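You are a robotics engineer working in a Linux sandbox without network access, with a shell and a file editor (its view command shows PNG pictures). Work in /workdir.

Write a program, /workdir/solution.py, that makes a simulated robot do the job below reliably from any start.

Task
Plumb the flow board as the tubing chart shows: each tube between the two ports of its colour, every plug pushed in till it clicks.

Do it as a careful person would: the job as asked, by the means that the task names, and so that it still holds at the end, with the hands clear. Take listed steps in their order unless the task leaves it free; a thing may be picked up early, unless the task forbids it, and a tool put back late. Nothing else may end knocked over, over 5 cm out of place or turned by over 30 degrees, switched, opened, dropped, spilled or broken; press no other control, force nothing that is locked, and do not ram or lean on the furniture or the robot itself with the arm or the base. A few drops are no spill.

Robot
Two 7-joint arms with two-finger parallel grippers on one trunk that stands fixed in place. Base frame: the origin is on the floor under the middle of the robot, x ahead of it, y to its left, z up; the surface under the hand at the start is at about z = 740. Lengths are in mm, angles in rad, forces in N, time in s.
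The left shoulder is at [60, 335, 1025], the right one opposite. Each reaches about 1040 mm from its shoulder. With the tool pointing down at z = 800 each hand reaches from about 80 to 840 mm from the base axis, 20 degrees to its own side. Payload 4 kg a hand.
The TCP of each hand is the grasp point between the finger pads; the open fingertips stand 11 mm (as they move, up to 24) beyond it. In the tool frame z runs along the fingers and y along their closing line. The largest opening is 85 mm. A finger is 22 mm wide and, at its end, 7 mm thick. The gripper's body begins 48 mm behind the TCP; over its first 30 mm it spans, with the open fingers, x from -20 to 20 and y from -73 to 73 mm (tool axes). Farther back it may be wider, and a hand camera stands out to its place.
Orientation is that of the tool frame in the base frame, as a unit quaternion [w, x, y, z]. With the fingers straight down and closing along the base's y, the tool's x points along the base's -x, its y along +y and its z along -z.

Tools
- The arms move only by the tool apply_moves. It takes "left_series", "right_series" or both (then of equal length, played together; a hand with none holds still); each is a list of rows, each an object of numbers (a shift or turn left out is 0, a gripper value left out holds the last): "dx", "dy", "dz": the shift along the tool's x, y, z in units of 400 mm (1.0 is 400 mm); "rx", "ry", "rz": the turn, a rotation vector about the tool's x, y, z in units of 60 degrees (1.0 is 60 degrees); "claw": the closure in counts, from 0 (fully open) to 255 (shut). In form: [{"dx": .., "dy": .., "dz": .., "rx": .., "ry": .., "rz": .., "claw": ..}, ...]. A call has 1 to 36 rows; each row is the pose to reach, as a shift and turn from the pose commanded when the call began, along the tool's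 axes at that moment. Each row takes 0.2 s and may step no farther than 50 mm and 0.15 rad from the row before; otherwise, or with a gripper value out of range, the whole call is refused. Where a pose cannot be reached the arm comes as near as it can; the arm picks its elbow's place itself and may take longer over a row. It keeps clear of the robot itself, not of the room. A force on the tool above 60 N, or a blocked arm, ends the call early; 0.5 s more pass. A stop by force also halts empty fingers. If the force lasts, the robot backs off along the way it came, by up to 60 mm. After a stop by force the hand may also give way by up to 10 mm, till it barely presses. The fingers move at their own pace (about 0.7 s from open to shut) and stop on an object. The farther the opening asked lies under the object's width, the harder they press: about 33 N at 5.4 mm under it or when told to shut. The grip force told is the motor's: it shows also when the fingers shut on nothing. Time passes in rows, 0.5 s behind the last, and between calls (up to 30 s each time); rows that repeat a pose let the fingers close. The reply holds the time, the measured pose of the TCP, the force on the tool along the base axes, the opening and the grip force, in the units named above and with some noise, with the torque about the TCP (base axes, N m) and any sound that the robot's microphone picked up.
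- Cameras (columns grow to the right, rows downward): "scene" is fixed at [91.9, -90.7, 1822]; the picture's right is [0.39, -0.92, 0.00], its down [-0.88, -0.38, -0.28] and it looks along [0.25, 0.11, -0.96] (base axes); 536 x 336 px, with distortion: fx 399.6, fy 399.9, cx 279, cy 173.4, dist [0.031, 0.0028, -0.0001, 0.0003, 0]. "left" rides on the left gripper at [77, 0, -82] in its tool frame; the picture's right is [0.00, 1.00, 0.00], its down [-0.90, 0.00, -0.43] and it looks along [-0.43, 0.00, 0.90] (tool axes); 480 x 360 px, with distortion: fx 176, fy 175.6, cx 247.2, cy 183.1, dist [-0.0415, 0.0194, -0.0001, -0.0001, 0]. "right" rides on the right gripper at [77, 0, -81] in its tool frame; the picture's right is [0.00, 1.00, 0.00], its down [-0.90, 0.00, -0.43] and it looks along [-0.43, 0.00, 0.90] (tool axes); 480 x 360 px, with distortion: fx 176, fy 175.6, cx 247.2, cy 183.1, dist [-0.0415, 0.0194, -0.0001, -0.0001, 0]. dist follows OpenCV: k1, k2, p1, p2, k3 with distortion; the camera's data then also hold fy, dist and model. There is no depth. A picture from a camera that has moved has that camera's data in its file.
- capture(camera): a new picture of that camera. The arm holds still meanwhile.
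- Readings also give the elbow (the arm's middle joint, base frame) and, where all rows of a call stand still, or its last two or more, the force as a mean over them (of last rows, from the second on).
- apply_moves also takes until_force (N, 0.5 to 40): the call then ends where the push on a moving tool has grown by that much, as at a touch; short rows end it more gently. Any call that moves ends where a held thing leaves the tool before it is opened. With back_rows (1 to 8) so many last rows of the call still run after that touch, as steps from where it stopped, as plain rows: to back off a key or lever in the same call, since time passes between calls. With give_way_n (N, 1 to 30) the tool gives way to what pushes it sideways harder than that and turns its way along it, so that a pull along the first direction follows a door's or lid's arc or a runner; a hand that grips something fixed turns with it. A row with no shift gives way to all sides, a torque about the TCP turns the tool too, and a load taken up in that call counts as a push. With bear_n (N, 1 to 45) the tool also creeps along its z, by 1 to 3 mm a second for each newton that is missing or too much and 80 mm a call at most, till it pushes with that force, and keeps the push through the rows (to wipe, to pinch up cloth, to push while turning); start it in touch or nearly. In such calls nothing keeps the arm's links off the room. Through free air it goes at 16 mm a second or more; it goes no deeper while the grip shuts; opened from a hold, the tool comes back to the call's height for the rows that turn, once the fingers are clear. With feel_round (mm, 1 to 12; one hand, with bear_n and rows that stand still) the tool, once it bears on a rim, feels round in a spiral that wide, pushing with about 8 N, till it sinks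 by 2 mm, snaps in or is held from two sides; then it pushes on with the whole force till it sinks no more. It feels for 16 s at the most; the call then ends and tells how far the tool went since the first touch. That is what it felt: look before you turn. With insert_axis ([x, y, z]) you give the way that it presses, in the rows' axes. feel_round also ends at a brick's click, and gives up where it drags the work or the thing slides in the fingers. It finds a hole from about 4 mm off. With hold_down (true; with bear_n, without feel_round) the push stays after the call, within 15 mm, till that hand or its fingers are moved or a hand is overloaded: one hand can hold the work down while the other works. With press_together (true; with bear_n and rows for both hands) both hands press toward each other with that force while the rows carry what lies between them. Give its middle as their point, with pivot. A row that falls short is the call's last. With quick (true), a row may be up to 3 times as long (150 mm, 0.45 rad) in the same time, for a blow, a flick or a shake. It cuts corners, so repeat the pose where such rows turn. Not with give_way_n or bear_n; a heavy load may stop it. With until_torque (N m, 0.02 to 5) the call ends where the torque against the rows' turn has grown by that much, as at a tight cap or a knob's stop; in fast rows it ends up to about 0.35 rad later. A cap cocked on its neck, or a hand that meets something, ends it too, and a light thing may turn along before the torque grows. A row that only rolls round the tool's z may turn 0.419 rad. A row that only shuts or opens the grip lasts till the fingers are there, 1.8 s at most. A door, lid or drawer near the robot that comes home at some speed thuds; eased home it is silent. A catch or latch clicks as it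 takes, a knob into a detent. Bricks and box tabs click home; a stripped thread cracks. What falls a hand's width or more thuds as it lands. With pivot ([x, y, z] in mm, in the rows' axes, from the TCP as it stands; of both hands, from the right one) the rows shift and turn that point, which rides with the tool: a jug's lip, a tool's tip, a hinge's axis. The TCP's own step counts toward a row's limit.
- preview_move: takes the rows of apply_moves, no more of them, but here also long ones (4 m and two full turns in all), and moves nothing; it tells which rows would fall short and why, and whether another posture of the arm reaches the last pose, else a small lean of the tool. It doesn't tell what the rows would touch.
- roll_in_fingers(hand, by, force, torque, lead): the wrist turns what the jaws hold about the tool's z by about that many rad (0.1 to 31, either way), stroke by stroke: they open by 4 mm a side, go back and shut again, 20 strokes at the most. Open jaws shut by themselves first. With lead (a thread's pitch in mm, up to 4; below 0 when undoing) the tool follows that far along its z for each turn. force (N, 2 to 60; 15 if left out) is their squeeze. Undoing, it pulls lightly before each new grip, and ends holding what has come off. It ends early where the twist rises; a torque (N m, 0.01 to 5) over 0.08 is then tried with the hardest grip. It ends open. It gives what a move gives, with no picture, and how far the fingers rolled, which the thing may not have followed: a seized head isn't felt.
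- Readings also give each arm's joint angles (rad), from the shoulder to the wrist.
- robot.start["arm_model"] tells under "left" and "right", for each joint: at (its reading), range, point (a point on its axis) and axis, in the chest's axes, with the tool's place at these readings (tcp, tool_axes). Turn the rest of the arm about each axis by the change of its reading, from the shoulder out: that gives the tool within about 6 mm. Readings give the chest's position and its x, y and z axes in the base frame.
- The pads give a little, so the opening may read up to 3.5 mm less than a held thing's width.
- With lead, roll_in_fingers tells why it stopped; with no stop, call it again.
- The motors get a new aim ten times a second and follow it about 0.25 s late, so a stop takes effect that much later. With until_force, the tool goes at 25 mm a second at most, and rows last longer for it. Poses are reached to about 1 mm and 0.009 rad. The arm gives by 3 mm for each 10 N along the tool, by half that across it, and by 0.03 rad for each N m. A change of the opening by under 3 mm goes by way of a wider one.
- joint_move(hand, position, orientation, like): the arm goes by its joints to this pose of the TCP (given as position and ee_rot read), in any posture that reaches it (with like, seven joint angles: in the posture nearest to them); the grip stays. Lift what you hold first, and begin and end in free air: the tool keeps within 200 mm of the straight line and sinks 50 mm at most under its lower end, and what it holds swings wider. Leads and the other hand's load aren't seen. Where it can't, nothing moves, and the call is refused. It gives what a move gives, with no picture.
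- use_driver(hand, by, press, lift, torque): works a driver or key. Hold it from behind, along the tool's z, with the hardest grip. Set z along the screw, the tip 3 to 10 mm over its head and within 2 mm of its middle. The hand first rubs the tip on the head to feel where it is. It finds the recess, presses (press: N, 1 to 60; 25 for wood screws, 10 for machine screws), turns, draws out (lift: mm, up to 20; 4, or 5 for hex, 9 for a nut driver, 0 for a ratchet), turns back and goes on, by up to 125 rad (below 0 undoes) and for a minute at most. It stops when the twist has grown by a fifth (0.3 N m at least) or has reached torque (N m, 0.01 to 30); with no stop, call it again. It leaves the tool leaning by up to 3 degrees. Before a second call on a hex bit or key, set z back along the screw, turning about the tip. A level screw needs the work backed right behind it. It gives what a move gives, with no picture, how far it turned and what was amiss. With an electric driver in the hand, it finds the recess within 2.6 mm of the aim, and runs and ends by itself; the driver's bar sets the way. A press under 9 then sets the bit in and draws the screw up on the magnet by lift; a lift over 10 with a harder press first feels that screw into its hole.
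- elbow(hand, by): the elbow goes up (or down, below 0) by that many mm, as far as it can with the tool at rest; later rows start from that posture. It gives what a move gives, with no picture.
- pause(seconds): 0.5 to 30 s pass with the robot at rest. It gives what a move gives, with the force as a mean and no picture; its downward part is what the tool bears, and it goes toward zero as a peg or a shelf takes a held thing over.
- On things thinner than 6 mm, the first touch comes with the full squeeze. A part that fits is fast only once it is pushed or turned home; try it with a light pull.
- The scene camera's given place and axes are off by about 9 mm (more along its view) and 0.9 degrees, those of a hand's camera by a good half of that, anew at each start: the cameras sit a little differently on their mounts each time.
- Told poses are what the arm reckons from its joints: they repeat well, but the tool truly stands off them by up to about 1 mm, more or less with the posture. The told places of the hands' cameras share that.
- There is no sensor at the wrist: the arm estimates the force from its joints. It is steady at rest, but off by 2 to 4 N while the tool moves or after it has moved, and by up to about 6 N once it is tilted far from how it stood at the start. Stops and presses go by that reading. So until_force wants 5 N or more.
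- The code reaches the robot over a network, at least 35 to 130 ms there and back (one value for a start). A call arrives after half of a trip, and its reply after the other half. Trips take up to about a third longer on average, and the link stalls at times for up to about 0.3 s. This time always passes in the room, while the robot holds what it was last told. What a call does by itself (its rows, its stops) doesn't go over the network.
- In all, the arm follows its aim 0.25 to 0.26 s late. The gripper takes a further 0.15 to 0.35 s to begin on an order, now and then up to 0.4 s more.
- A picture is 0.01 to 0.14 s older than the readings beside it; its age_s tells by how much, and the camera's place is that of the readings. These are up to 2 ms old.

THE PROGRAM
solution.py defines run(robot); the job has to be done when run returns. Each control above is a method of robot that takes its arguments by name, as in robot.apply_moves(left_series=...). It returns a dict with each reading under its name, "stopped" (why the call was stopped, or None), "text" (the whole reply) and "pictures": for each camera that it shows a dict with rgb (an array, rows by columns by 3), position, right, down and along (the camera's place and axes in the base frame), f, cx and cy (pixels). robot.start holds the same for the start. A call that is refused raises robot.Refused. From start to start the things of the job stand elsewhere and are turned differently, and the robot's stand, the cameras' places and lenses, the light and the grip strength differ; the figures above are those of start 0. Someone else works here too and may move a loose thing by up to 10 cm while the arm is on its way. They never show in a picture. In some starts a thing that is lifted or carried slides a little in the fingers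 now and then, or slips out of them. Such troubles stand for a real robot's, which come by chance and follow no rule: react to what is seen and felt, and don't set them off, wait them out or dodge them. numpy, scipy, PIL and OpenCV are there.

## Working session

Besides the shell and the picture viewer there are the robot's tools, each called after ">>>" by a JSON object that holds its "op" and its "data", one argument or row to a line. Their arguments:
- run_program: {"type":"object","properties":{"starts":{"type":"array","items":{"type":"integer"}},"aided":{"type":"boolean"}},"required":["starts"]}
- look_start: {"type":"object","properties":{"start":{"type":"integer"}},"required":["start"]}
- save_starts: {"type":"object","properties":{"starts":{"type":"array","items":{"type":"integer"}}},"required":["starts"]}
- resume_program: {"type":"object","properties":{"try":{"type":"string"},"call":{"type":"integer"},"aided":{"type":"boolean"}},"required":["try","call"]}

Start 0 reads:
time: 0.0
left_position: [433.1, 153.3, 1079.0]
left_ee_rot: [0.0, 0.0, 1.0, 0.001]
left_force: [0.0, 0.0, 0.0]
left_torque: [0.0, 0.0, 0.0]
left_width: 85.2
left_grasp_force: 0.0
left_joint angles: [0.065, 0.286, -0.511, 1.454, 0.14, 1.438, 2.564]
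left_elbow: [176.2, 329.1, 1429.1]
right_position: [432.7, -155.6, 1067.9]
right_ee_rot: [0.0, -0.001, 1.0, 0.0]
right_force: [0.0, 0.0, 0.0]
right_torque: [0.0, 0.0, 0.0]
right_width: 85.2
right_grasp_force: 0.1
right_joint angles: [-0.113, 0.332, -0.768, 1.485, 0.232, 1.417, 2.48]
right_elbow: [191.1, -351.9, 1423.9]
chest position: [0.1, 0.0, 1024.6]
chest axes: [[1.0, 0.0004, 0.0], [-0.0004, 1.0, 0.0], [0.0, 0.0, 1.0]]
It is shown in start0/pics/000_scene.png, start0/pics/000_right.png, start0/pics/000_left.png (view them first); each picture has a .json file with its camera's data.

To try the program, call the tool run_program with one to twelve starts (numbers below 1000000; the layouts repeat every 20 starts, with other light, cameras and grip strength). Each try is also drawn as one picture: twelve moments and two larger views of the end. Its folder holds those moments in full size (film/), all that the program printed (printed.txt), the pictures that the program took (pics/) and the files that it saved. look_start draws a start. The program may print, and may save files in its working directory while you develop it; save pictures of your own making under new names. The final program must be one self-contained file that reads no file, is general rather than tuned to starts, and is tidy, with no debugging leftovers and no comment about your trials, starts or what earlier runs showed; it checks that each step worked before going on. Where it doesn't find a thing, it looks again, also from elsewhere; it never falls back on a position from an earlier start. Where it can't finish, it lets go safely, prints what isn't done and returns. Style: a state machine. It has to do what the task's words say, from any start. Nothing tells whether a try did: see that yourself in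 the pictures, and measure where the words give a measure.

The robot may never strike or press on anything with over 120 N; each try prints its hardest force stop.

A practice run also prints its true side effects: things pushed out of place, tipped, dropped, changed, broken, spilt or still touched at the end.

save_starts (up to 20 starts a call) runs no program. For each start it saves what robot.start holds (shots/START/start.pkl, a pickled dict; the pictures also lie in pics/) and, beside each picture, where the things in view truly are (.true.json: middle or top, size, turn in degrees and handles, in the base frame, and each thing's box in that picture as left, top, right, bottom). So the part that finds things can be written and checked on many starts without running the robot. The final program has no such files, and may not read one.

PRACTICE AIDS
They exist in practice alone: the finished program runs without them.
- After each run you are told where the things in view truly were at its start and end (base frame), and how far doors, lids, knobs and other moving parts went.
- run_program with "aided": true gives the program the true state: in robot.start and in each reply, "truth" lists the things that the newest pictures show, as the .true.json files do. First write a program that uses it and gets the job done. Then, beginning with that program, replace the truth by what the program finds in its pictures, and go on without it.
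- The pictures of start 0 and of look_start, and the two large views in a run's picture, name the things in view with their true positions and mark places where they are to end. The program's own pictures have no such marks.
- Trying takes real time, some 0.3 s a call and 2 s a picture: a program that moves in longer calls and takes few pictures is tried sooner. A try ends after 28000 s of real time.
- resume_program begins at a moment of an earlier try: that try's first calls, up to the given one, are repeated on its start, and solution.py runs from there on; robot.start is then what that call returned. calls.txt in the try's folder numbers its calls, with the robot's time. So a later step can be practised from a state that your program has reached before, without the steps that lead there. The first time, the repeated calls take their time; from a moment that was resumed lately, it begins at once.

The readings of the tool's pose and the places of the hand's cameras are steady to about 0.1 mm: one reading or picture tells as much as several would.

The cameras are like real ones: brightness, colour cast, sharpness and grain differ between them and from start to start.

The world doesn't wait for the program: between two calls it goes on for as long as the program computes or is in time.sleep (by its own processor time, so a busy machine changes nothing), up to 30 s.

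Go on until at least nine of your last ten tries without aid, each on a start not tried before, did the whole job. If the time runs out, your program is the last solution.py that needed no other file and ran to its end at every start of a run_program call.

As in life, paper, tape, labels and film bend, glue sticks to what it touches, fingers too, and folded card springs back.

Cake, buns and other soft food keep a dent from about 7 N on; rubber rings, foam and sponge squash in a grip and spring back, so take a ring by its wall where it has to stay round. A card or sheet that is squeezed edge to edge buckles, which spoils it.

```bash
cd /workdir; ls -laR . | head -60; cat start0/pics/*.json; nproc; python3 -c "import cv2,numpy,scipy;print(cv2.__version__,numpy.__version__,scipy.__version__)"; pip list 2>/dev/null
```

```text
.:
total 16
drwxr-xr-x  4 agent agent 4096 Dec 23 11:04 .
drwxr-xr-x 22 root  root  4096 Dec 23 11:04 ..
drwxr-xr-x  2 agent agent 4096 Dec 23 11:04 pics
drwxr-xr-x  3 agent agent 4096 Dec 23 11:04 start0

./pics:
total 8
drwxr-xr-x 2 agent agent 4096 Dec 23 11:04 .
drwxr-xr-x 4 agent agent 4096 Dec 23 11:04 ..

./start0:
total 12
drwxr-xr-x 3 agent agent 4096 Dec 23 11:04 .
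drwxr-xr-x 4 agent agent 4096 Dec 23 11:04 ..
drwxr-xr-x 2 agent agent 4096 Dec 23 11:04 pics

./start0/pics:
total 768
drwxr-xr-x 2 agent agent   4096 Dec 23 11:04 .
drwxr-xr-x 3 agent agent   4096 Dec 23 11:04 ..
-rw-r--r-- 1 agent agent    273 Jan  1  1970 000_left.json
-rw-r--r-- 1 agent agent 254699 Jan  1  1970 000_left.png
-rw-r--r-- 1 agent agent    273 Jan  1  1970 000_right.json
-rw-r--r-- 1 agent agent 240140 Jan  1  1970 000_right.png
-rw-r--r-- 1 agent agent    271 Jan  1  1970 000_scene.json
-rw-r--r-- 1 agent agent 265402 Jan  1  1970 000_scene.png
{"position": [355.3, 152.6, 1160.9], "right": [0.0002, 1.0, 0.0022], "down": [0.9022, -0.0011, 0.4314], "along": [0.4315, 0.0019, -0.9022], "f": 176.0, "cx": 247.2, "cy": 183.1, "fy": 175.6, "dist": [-0.0415, 0.0194, -0.0001, -0.0001, 0], "model": "radial", "age_s": 0.047}{"position": [356.5, -156.3, 1149.6], "right": [-0.0011, 1.0, 0.0016], "down": [0.9018, 0.0003, 0.4321], "along": [0.4321, 0.002, -0.9018], "f": 176.0, "cx": 247.2, "cy": 183.1, "fy": 175.6, "dist": [-0.0415, 0.0194, -0.0001, -0.0001, 0], "model": "radial", "age_s": 0.051}{"position": [91.9, -90.7, 1822.0], "right": [0.391, -0.9204, 0.0], "down": [-0.8849, -0.3759, -0.2752], "along": [0.2533, 0.1076, -0.9614], "f": 399.6, "cx": 279.0, "cy": 173.4, "fy": 399.9, "dist": [0.031, 0.0028, -0.0001, 0.0003, 0], "model": "radial", "age_s": 0.035}2
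4.12.0 2.3.5 1.16.1
```

View /workdir/start0/pics/000_scene.png

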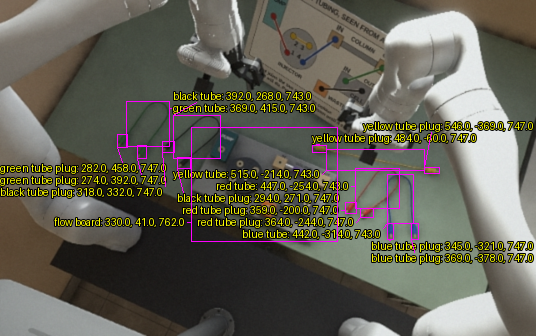

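View /workdir/start0/pics/000_right.png

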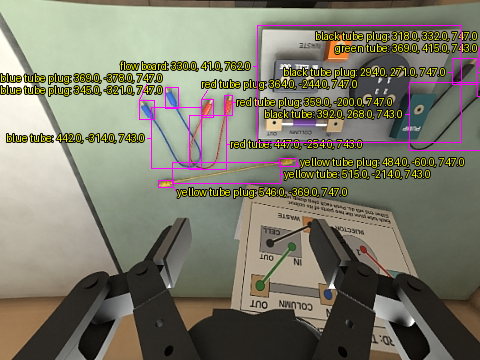

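View /workdir/start0/pics/000_left.png

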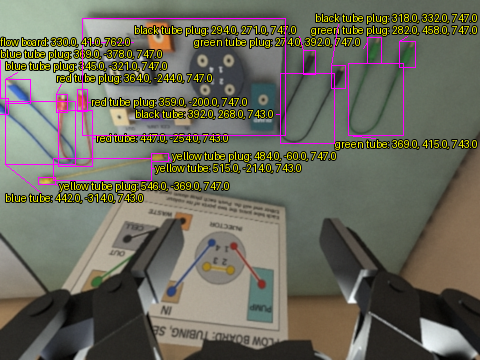

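>>> {"op": "save_starts", "data": {
  "starts": [0,1,2,3,4,5,6,7,8,9,10,11,12,13,14,15,16,17,18,19]
}}

```text
shots/0: start.pkl, pics/000_scene.true.json, pics/000_right.true.json, pics/000_left.true.json
shots/1: start.pkl, pics/000_scene.true.json, pics/000_right.true.json, pics/000_left.true.json
shots/2: start.pkl, pics/000_scene.true.json, pics/000_right.true.json, pics/000_left.true.json
shots/3: start.pkl, pics/000_scene.true.json, pics/000_right.true.json, pics/000_left.true.json
shots/4: start.pkl, pics/000_scene.true.json, pics/000_right.true.json, pics/000_left.true.json
shots/5: start.pkl, pics/000_scene.true.json, pics/000_right.true.json, pics/000_left.true.json
shots/6: start.pkl, pics/000_scene.true.json, pics/000_right.true.json, pics/000_left.true.json
shots/7: start.pkl, pics/000_scene.true.json, pics/000_right.true.json, pics/000_left.true.json
shots/8: start.pkl, pics/000_scene.true.json, pics/000_right.true.json, pics/000_left.true.json
shots/9: start.pkl, pics/000_scene.true.json, pics/000_right.true.json, pics/000_left.true.json
shots/10: start.pkl, pics/000_scene.true.json, pics/000_right.true.json, pics/000_left.true.json
shots/11: start.pkl, pics/000_scene.true.json, pics/000_right.true.json, pics/000_left.true.json
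shots/12: start.pkl, pics/000_scene.true.json, pics/000_right.true.json, pics/000_left.true.json
shots/13: start.pkl, pics/000_scene.true.json, pics/000_right.true.json, pics/000_left.true.json
shots/14: start.pkl, pics/000_scene.true.json, pics/000_right.true.json, pics/000_left.true.json
shots/15: start.pkl, pics/000_scene.true.json, pics/000_right.true.json, pics/000_left.true.json
shots/16: start.pkl, pics/000_scene.true.json, pics/000_right.true.json, pics/000_left.true.json
shots/17: start.pkl, pics/000_scene.true.json, pics/000_right.true.json, pics/000_left.true.json
shots/18: start.pkl, pics/000_scene.true.json, pics/000_right.true.json, pics/000_left.true.json
shots/19: start.pkl, pics/000_scene.true.json, pics/000_right.true.json, pics/000_left.true.json
```

```bash
cd /workdir; mkdir -p v; python3 -c "
import cv2,numpy as np
for g in range(4):
    ims=[cv2.resize(cv2.imread(f'shots/{i%20}/pics/000_scene.png'),None,fx=1.75,fy=1.75,interpolation=cv2.INTER_CUBIC) for i in range(g*6,g*6+6)]
    cv2.imwrite(f'v/sc{g}.png',np.vstack([np.hstack(ims[i:i+2]) for i in (0,2,4)]))
ims=[cv2.resize(cv2.imread(f'shots/0/pics/000_{c}.png'),None,fx=2,fy=2,interpolation=cv2.INTER_CUBIC)[::-1,::-1] for c in ('left','right')]
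cv2.imwrite('v/h0.png',np.hstack(ims))
"
```

```text
(no output)
```

View /workdir/v/sc0.png

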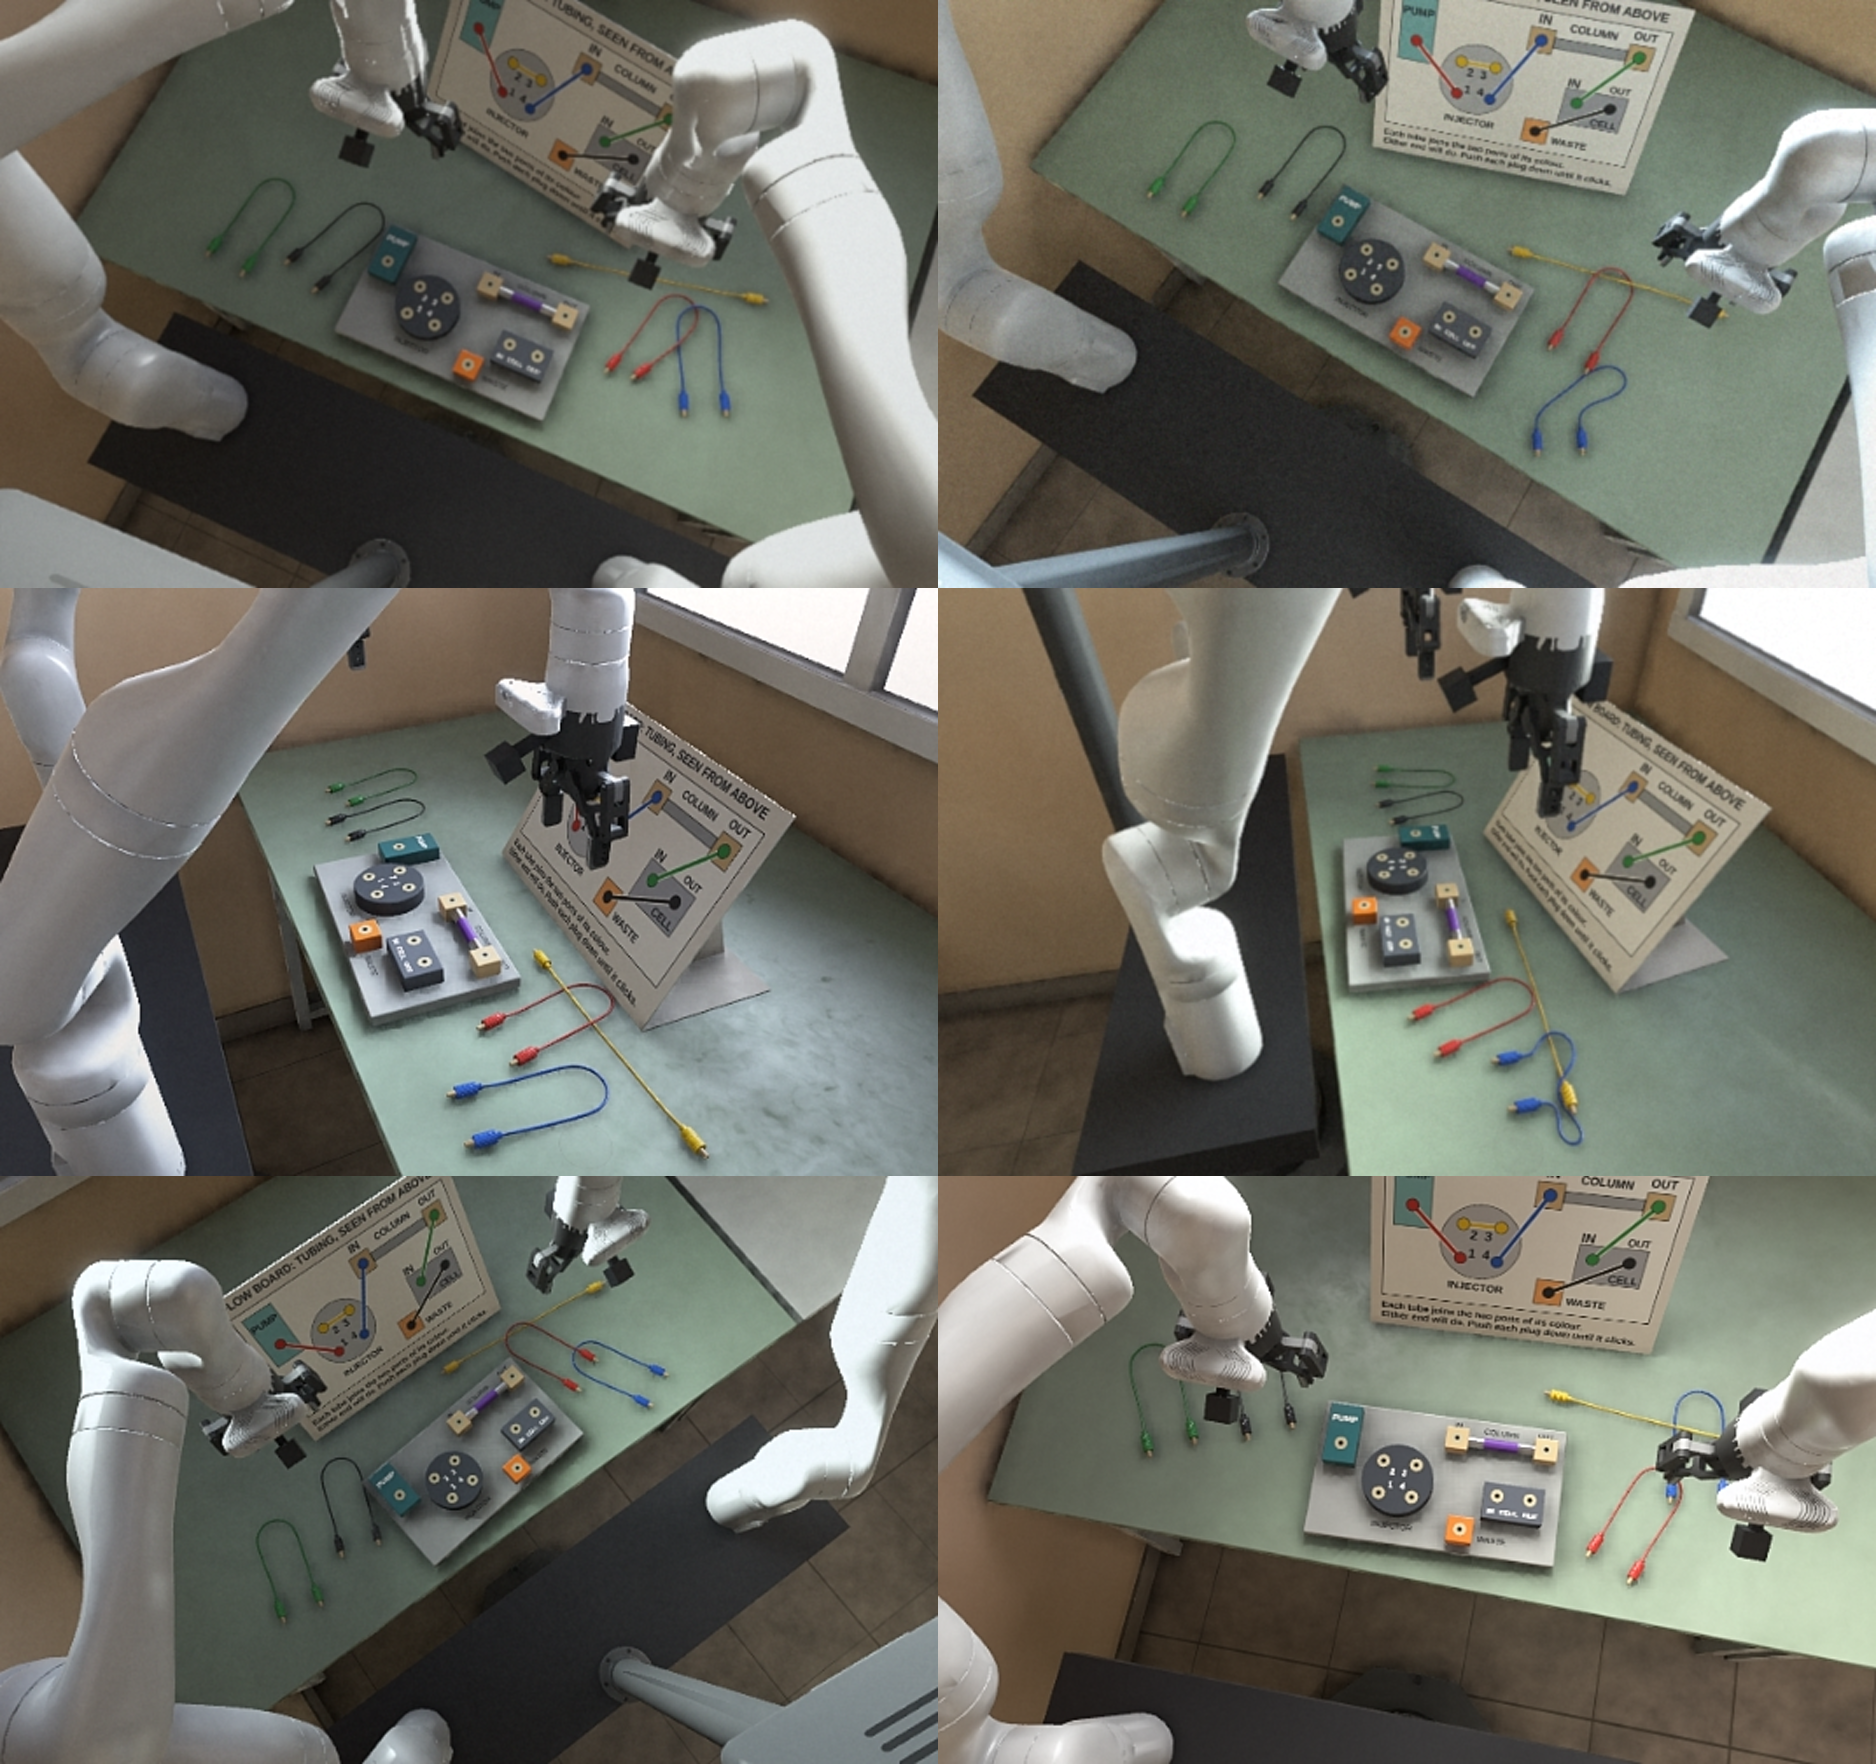

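View /workdir/v/h0.png

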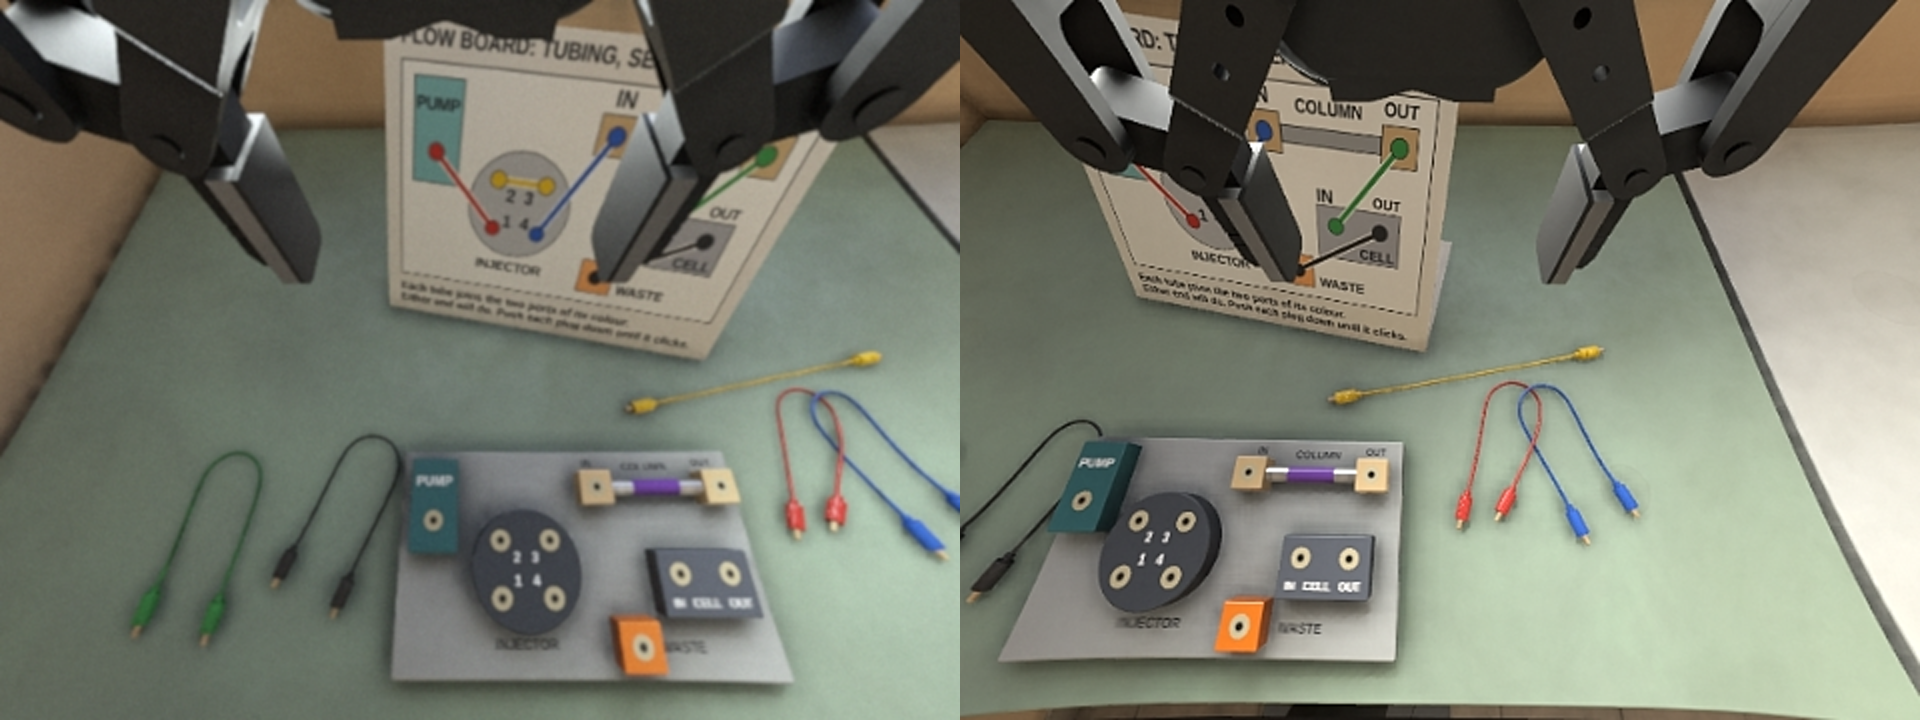

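View /workdir/v/sc1.png

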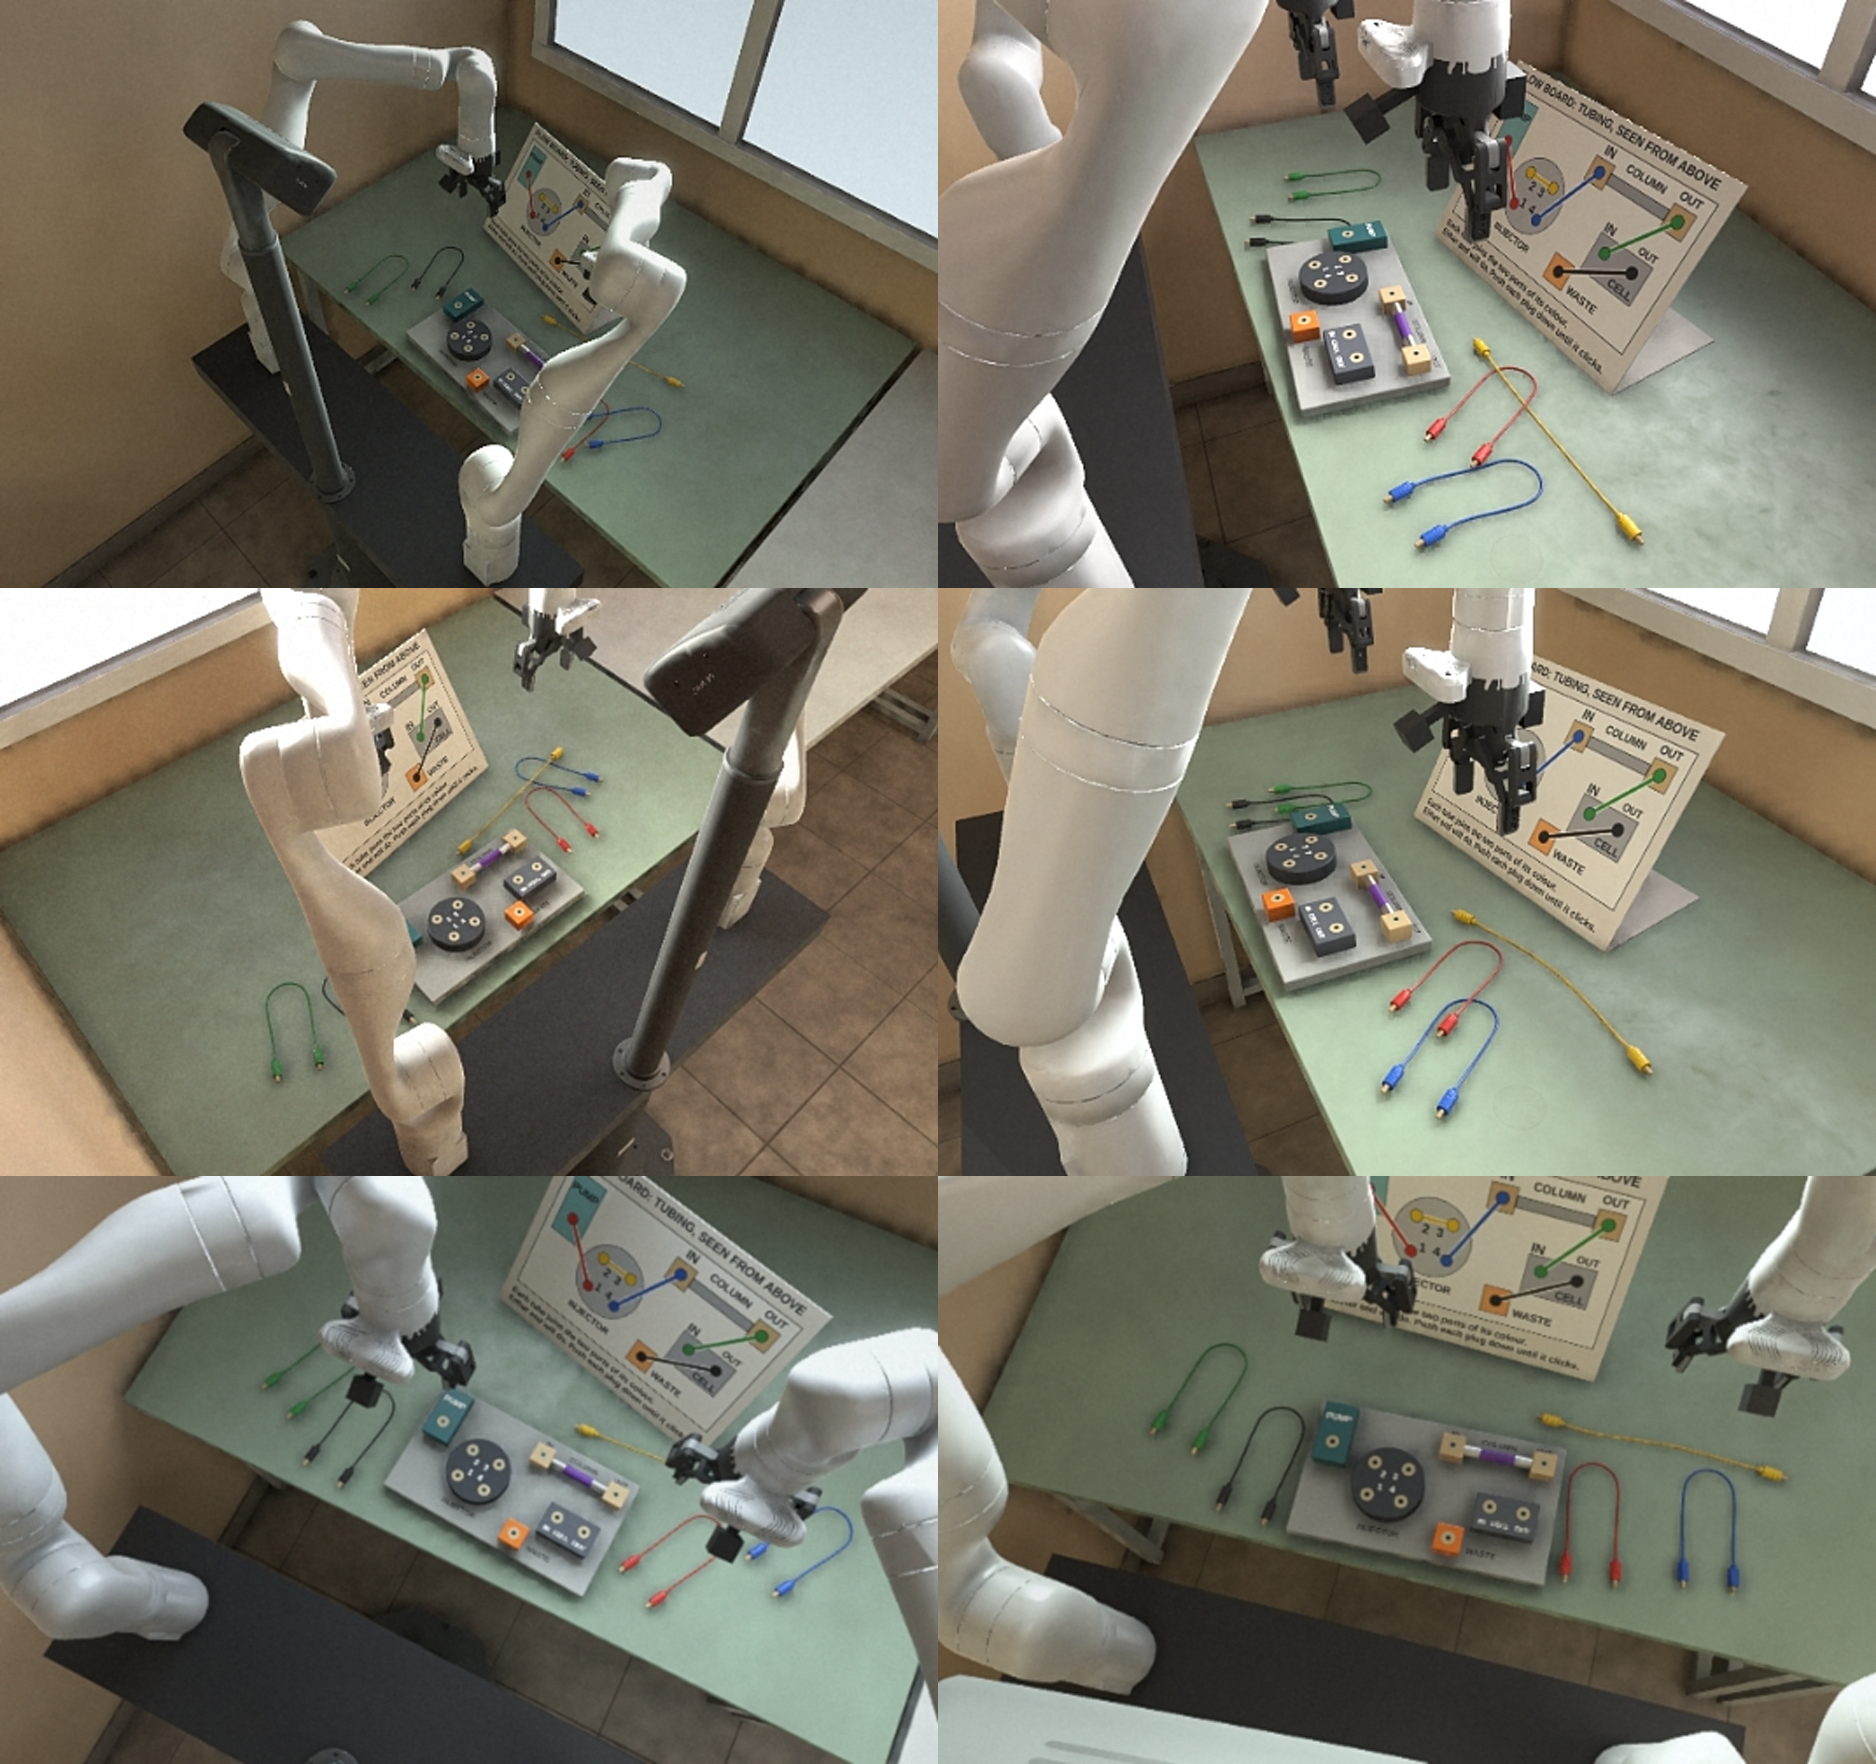

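View /workdir/v/sc2.png

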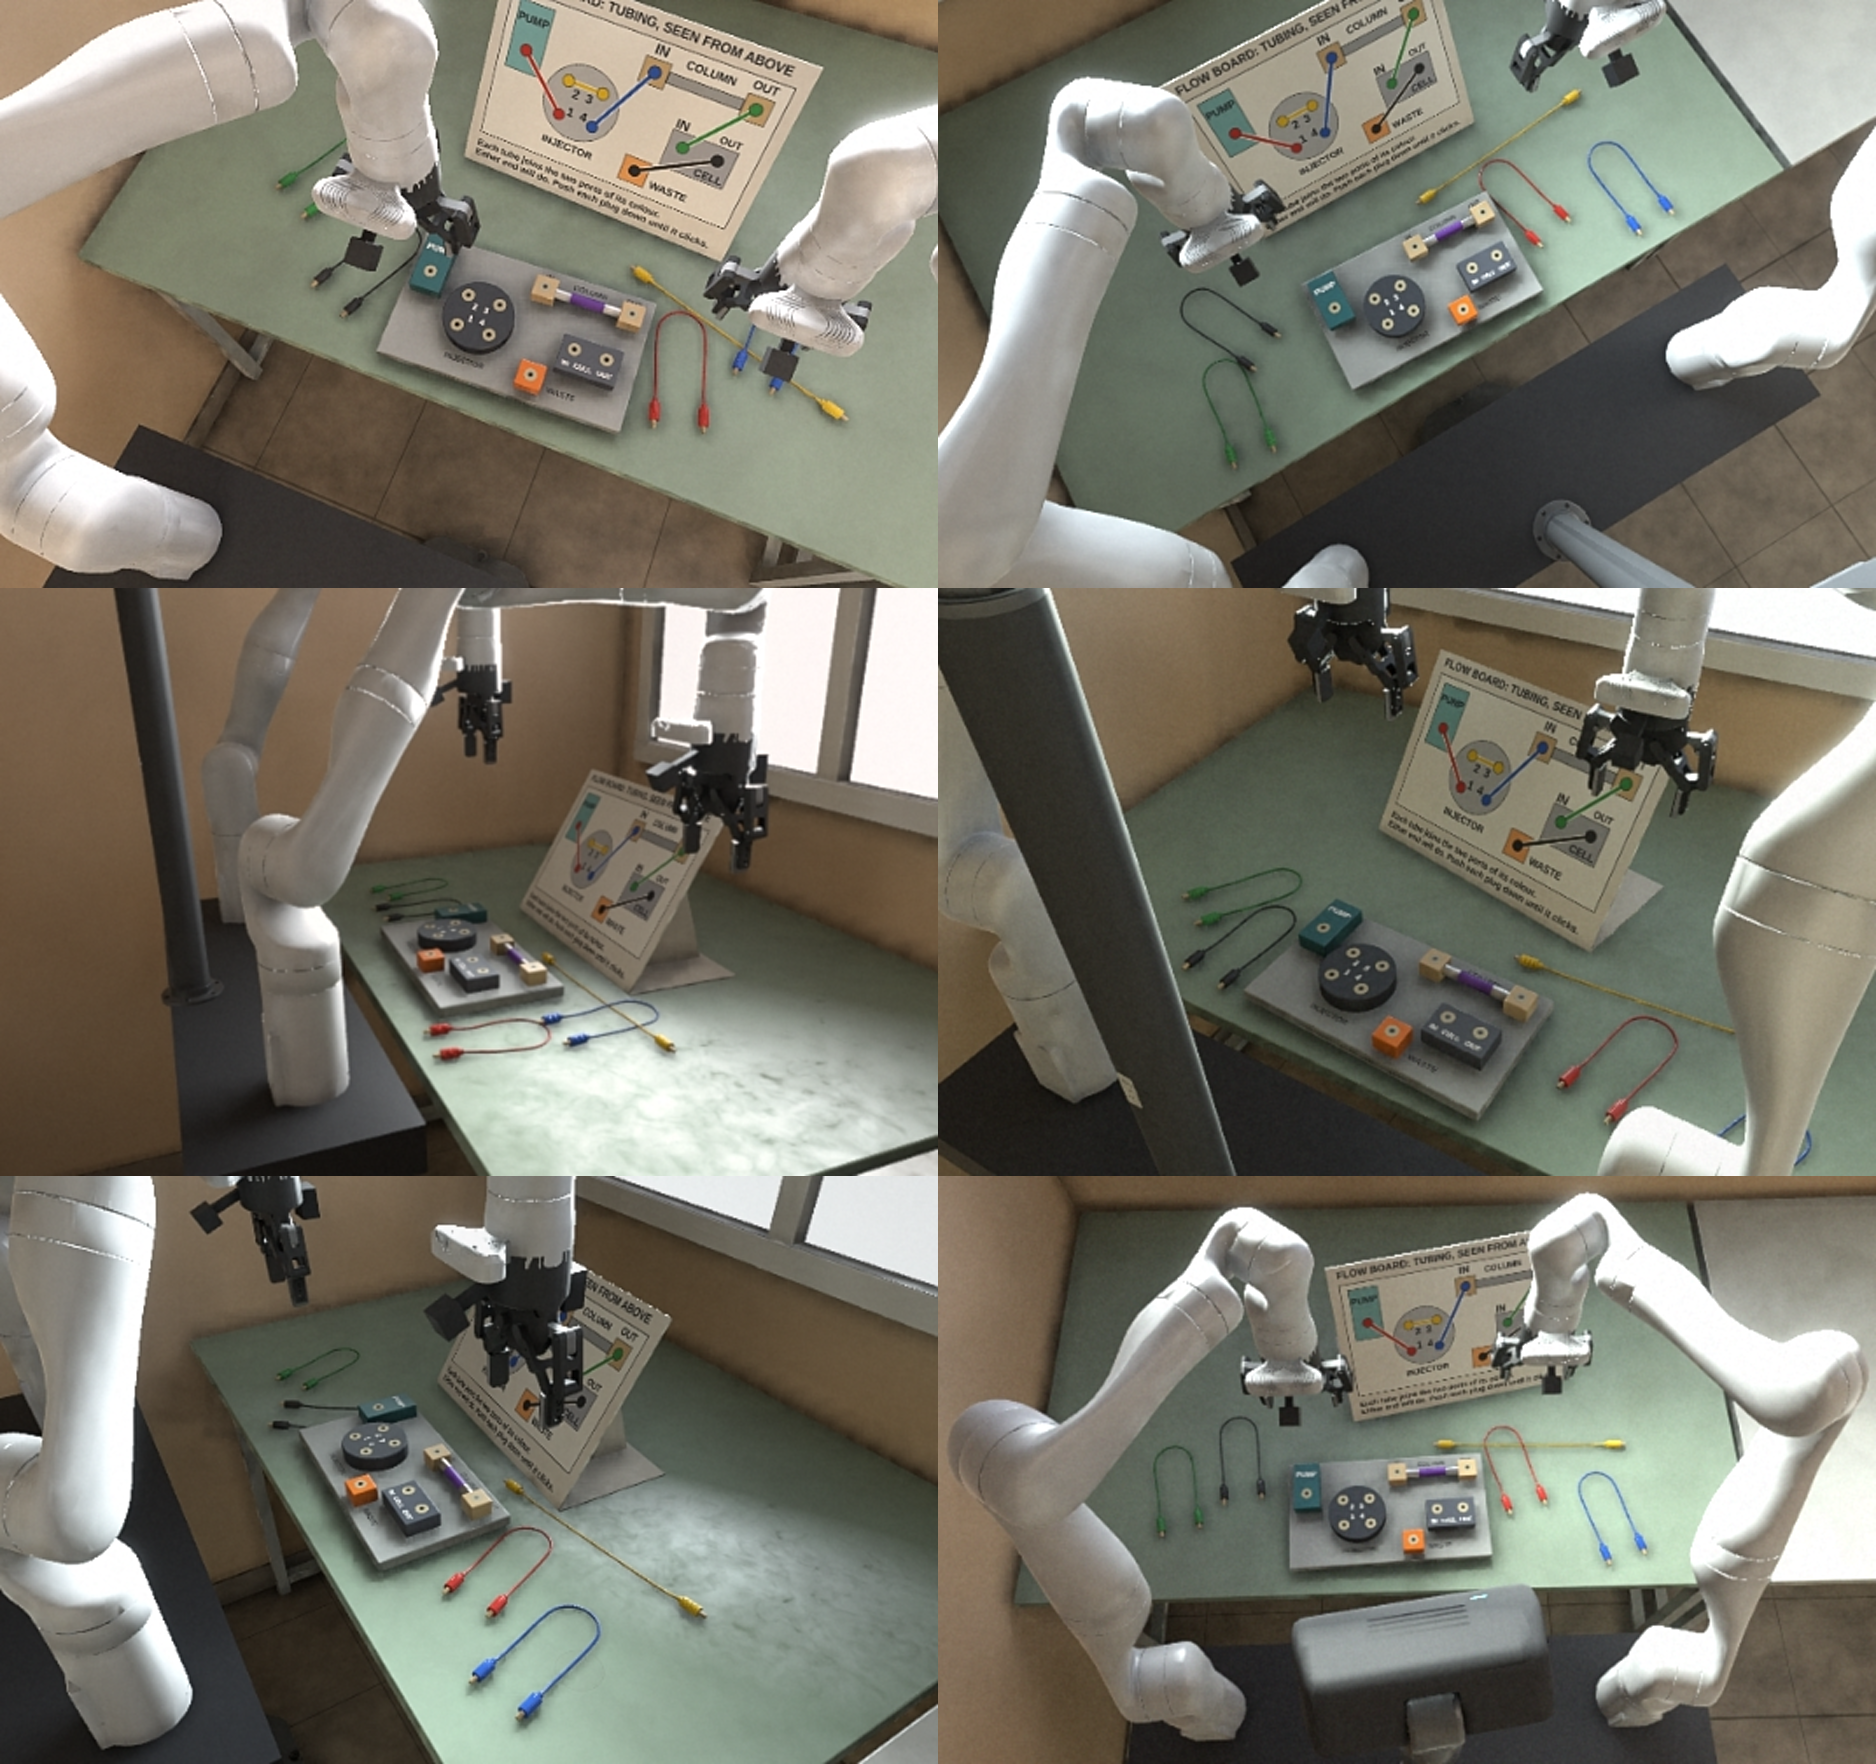

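```bash
cd /workdir; cat > tr.py <<'E'
import json,pickle,numpy as np
for s in range(20):
    th={}
    for c in ('scene','left','right'):
        for t in json.load(open(f'shots/{s}/pics/000_{c}.true.json'))['things']:
            th[(t['name'],tuple(t['centre']))]=t
    d=pickle.load(open(f'shots/{s}/start.pkl','rb'))
    b=[t for t in th.values() if t['name']=='flow board'][0]
    print(s,'board',b['centre'],b['yaw'],b['size'],'L',np.round(d['left_position']),'R',np.round(d['right_position']),'f',d['pictures']['left']['f'],d['pictures']['left']['rgb'].shape)
    print('    ',' '.join(f"{t['name'][:3]}({t['centre'][0]:.0f},{t['centre'][1]:.0f},{t['centre'][2]:.0f};{t['yaw']:.0f})" for t in th.values() if 'plug' in t['name']), [t['name'] for t in th.values() if 'tube' not in t['name'] and t['name']!='flow board'])
E
python3 tr.py
```

```text
0 board [330.0, 41.0, 762.0] -90.0 [350.0, 196.0, 45.0] L [ 433.  153. 1079.] R [ 433. -156. 1068.] f 176.0 (360, 480, 3)
     red(359,-200,747;69) red(364,-244,747;137) yel(484,-60,747;8) yel(546,-369,747;-172) blu(345,-321,747;111) blu(369,-378,747;109) gre(282,458,747;82) gre(274,392,747;82) bla(318,332,747;67) bla(294,271,747;67) []Traceback (most recent call last):
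  File "/workdir/tr.py", line 8, in <module>
    b=[t for t in th.values() if t['name']=='flow board'][0]
      ~~~~~~~~~~~~~~~~~~~~~~~~~~~~~~~~~~~~~~~~~~~~~~~~~~~^^^
IndexError: list index out of range
```

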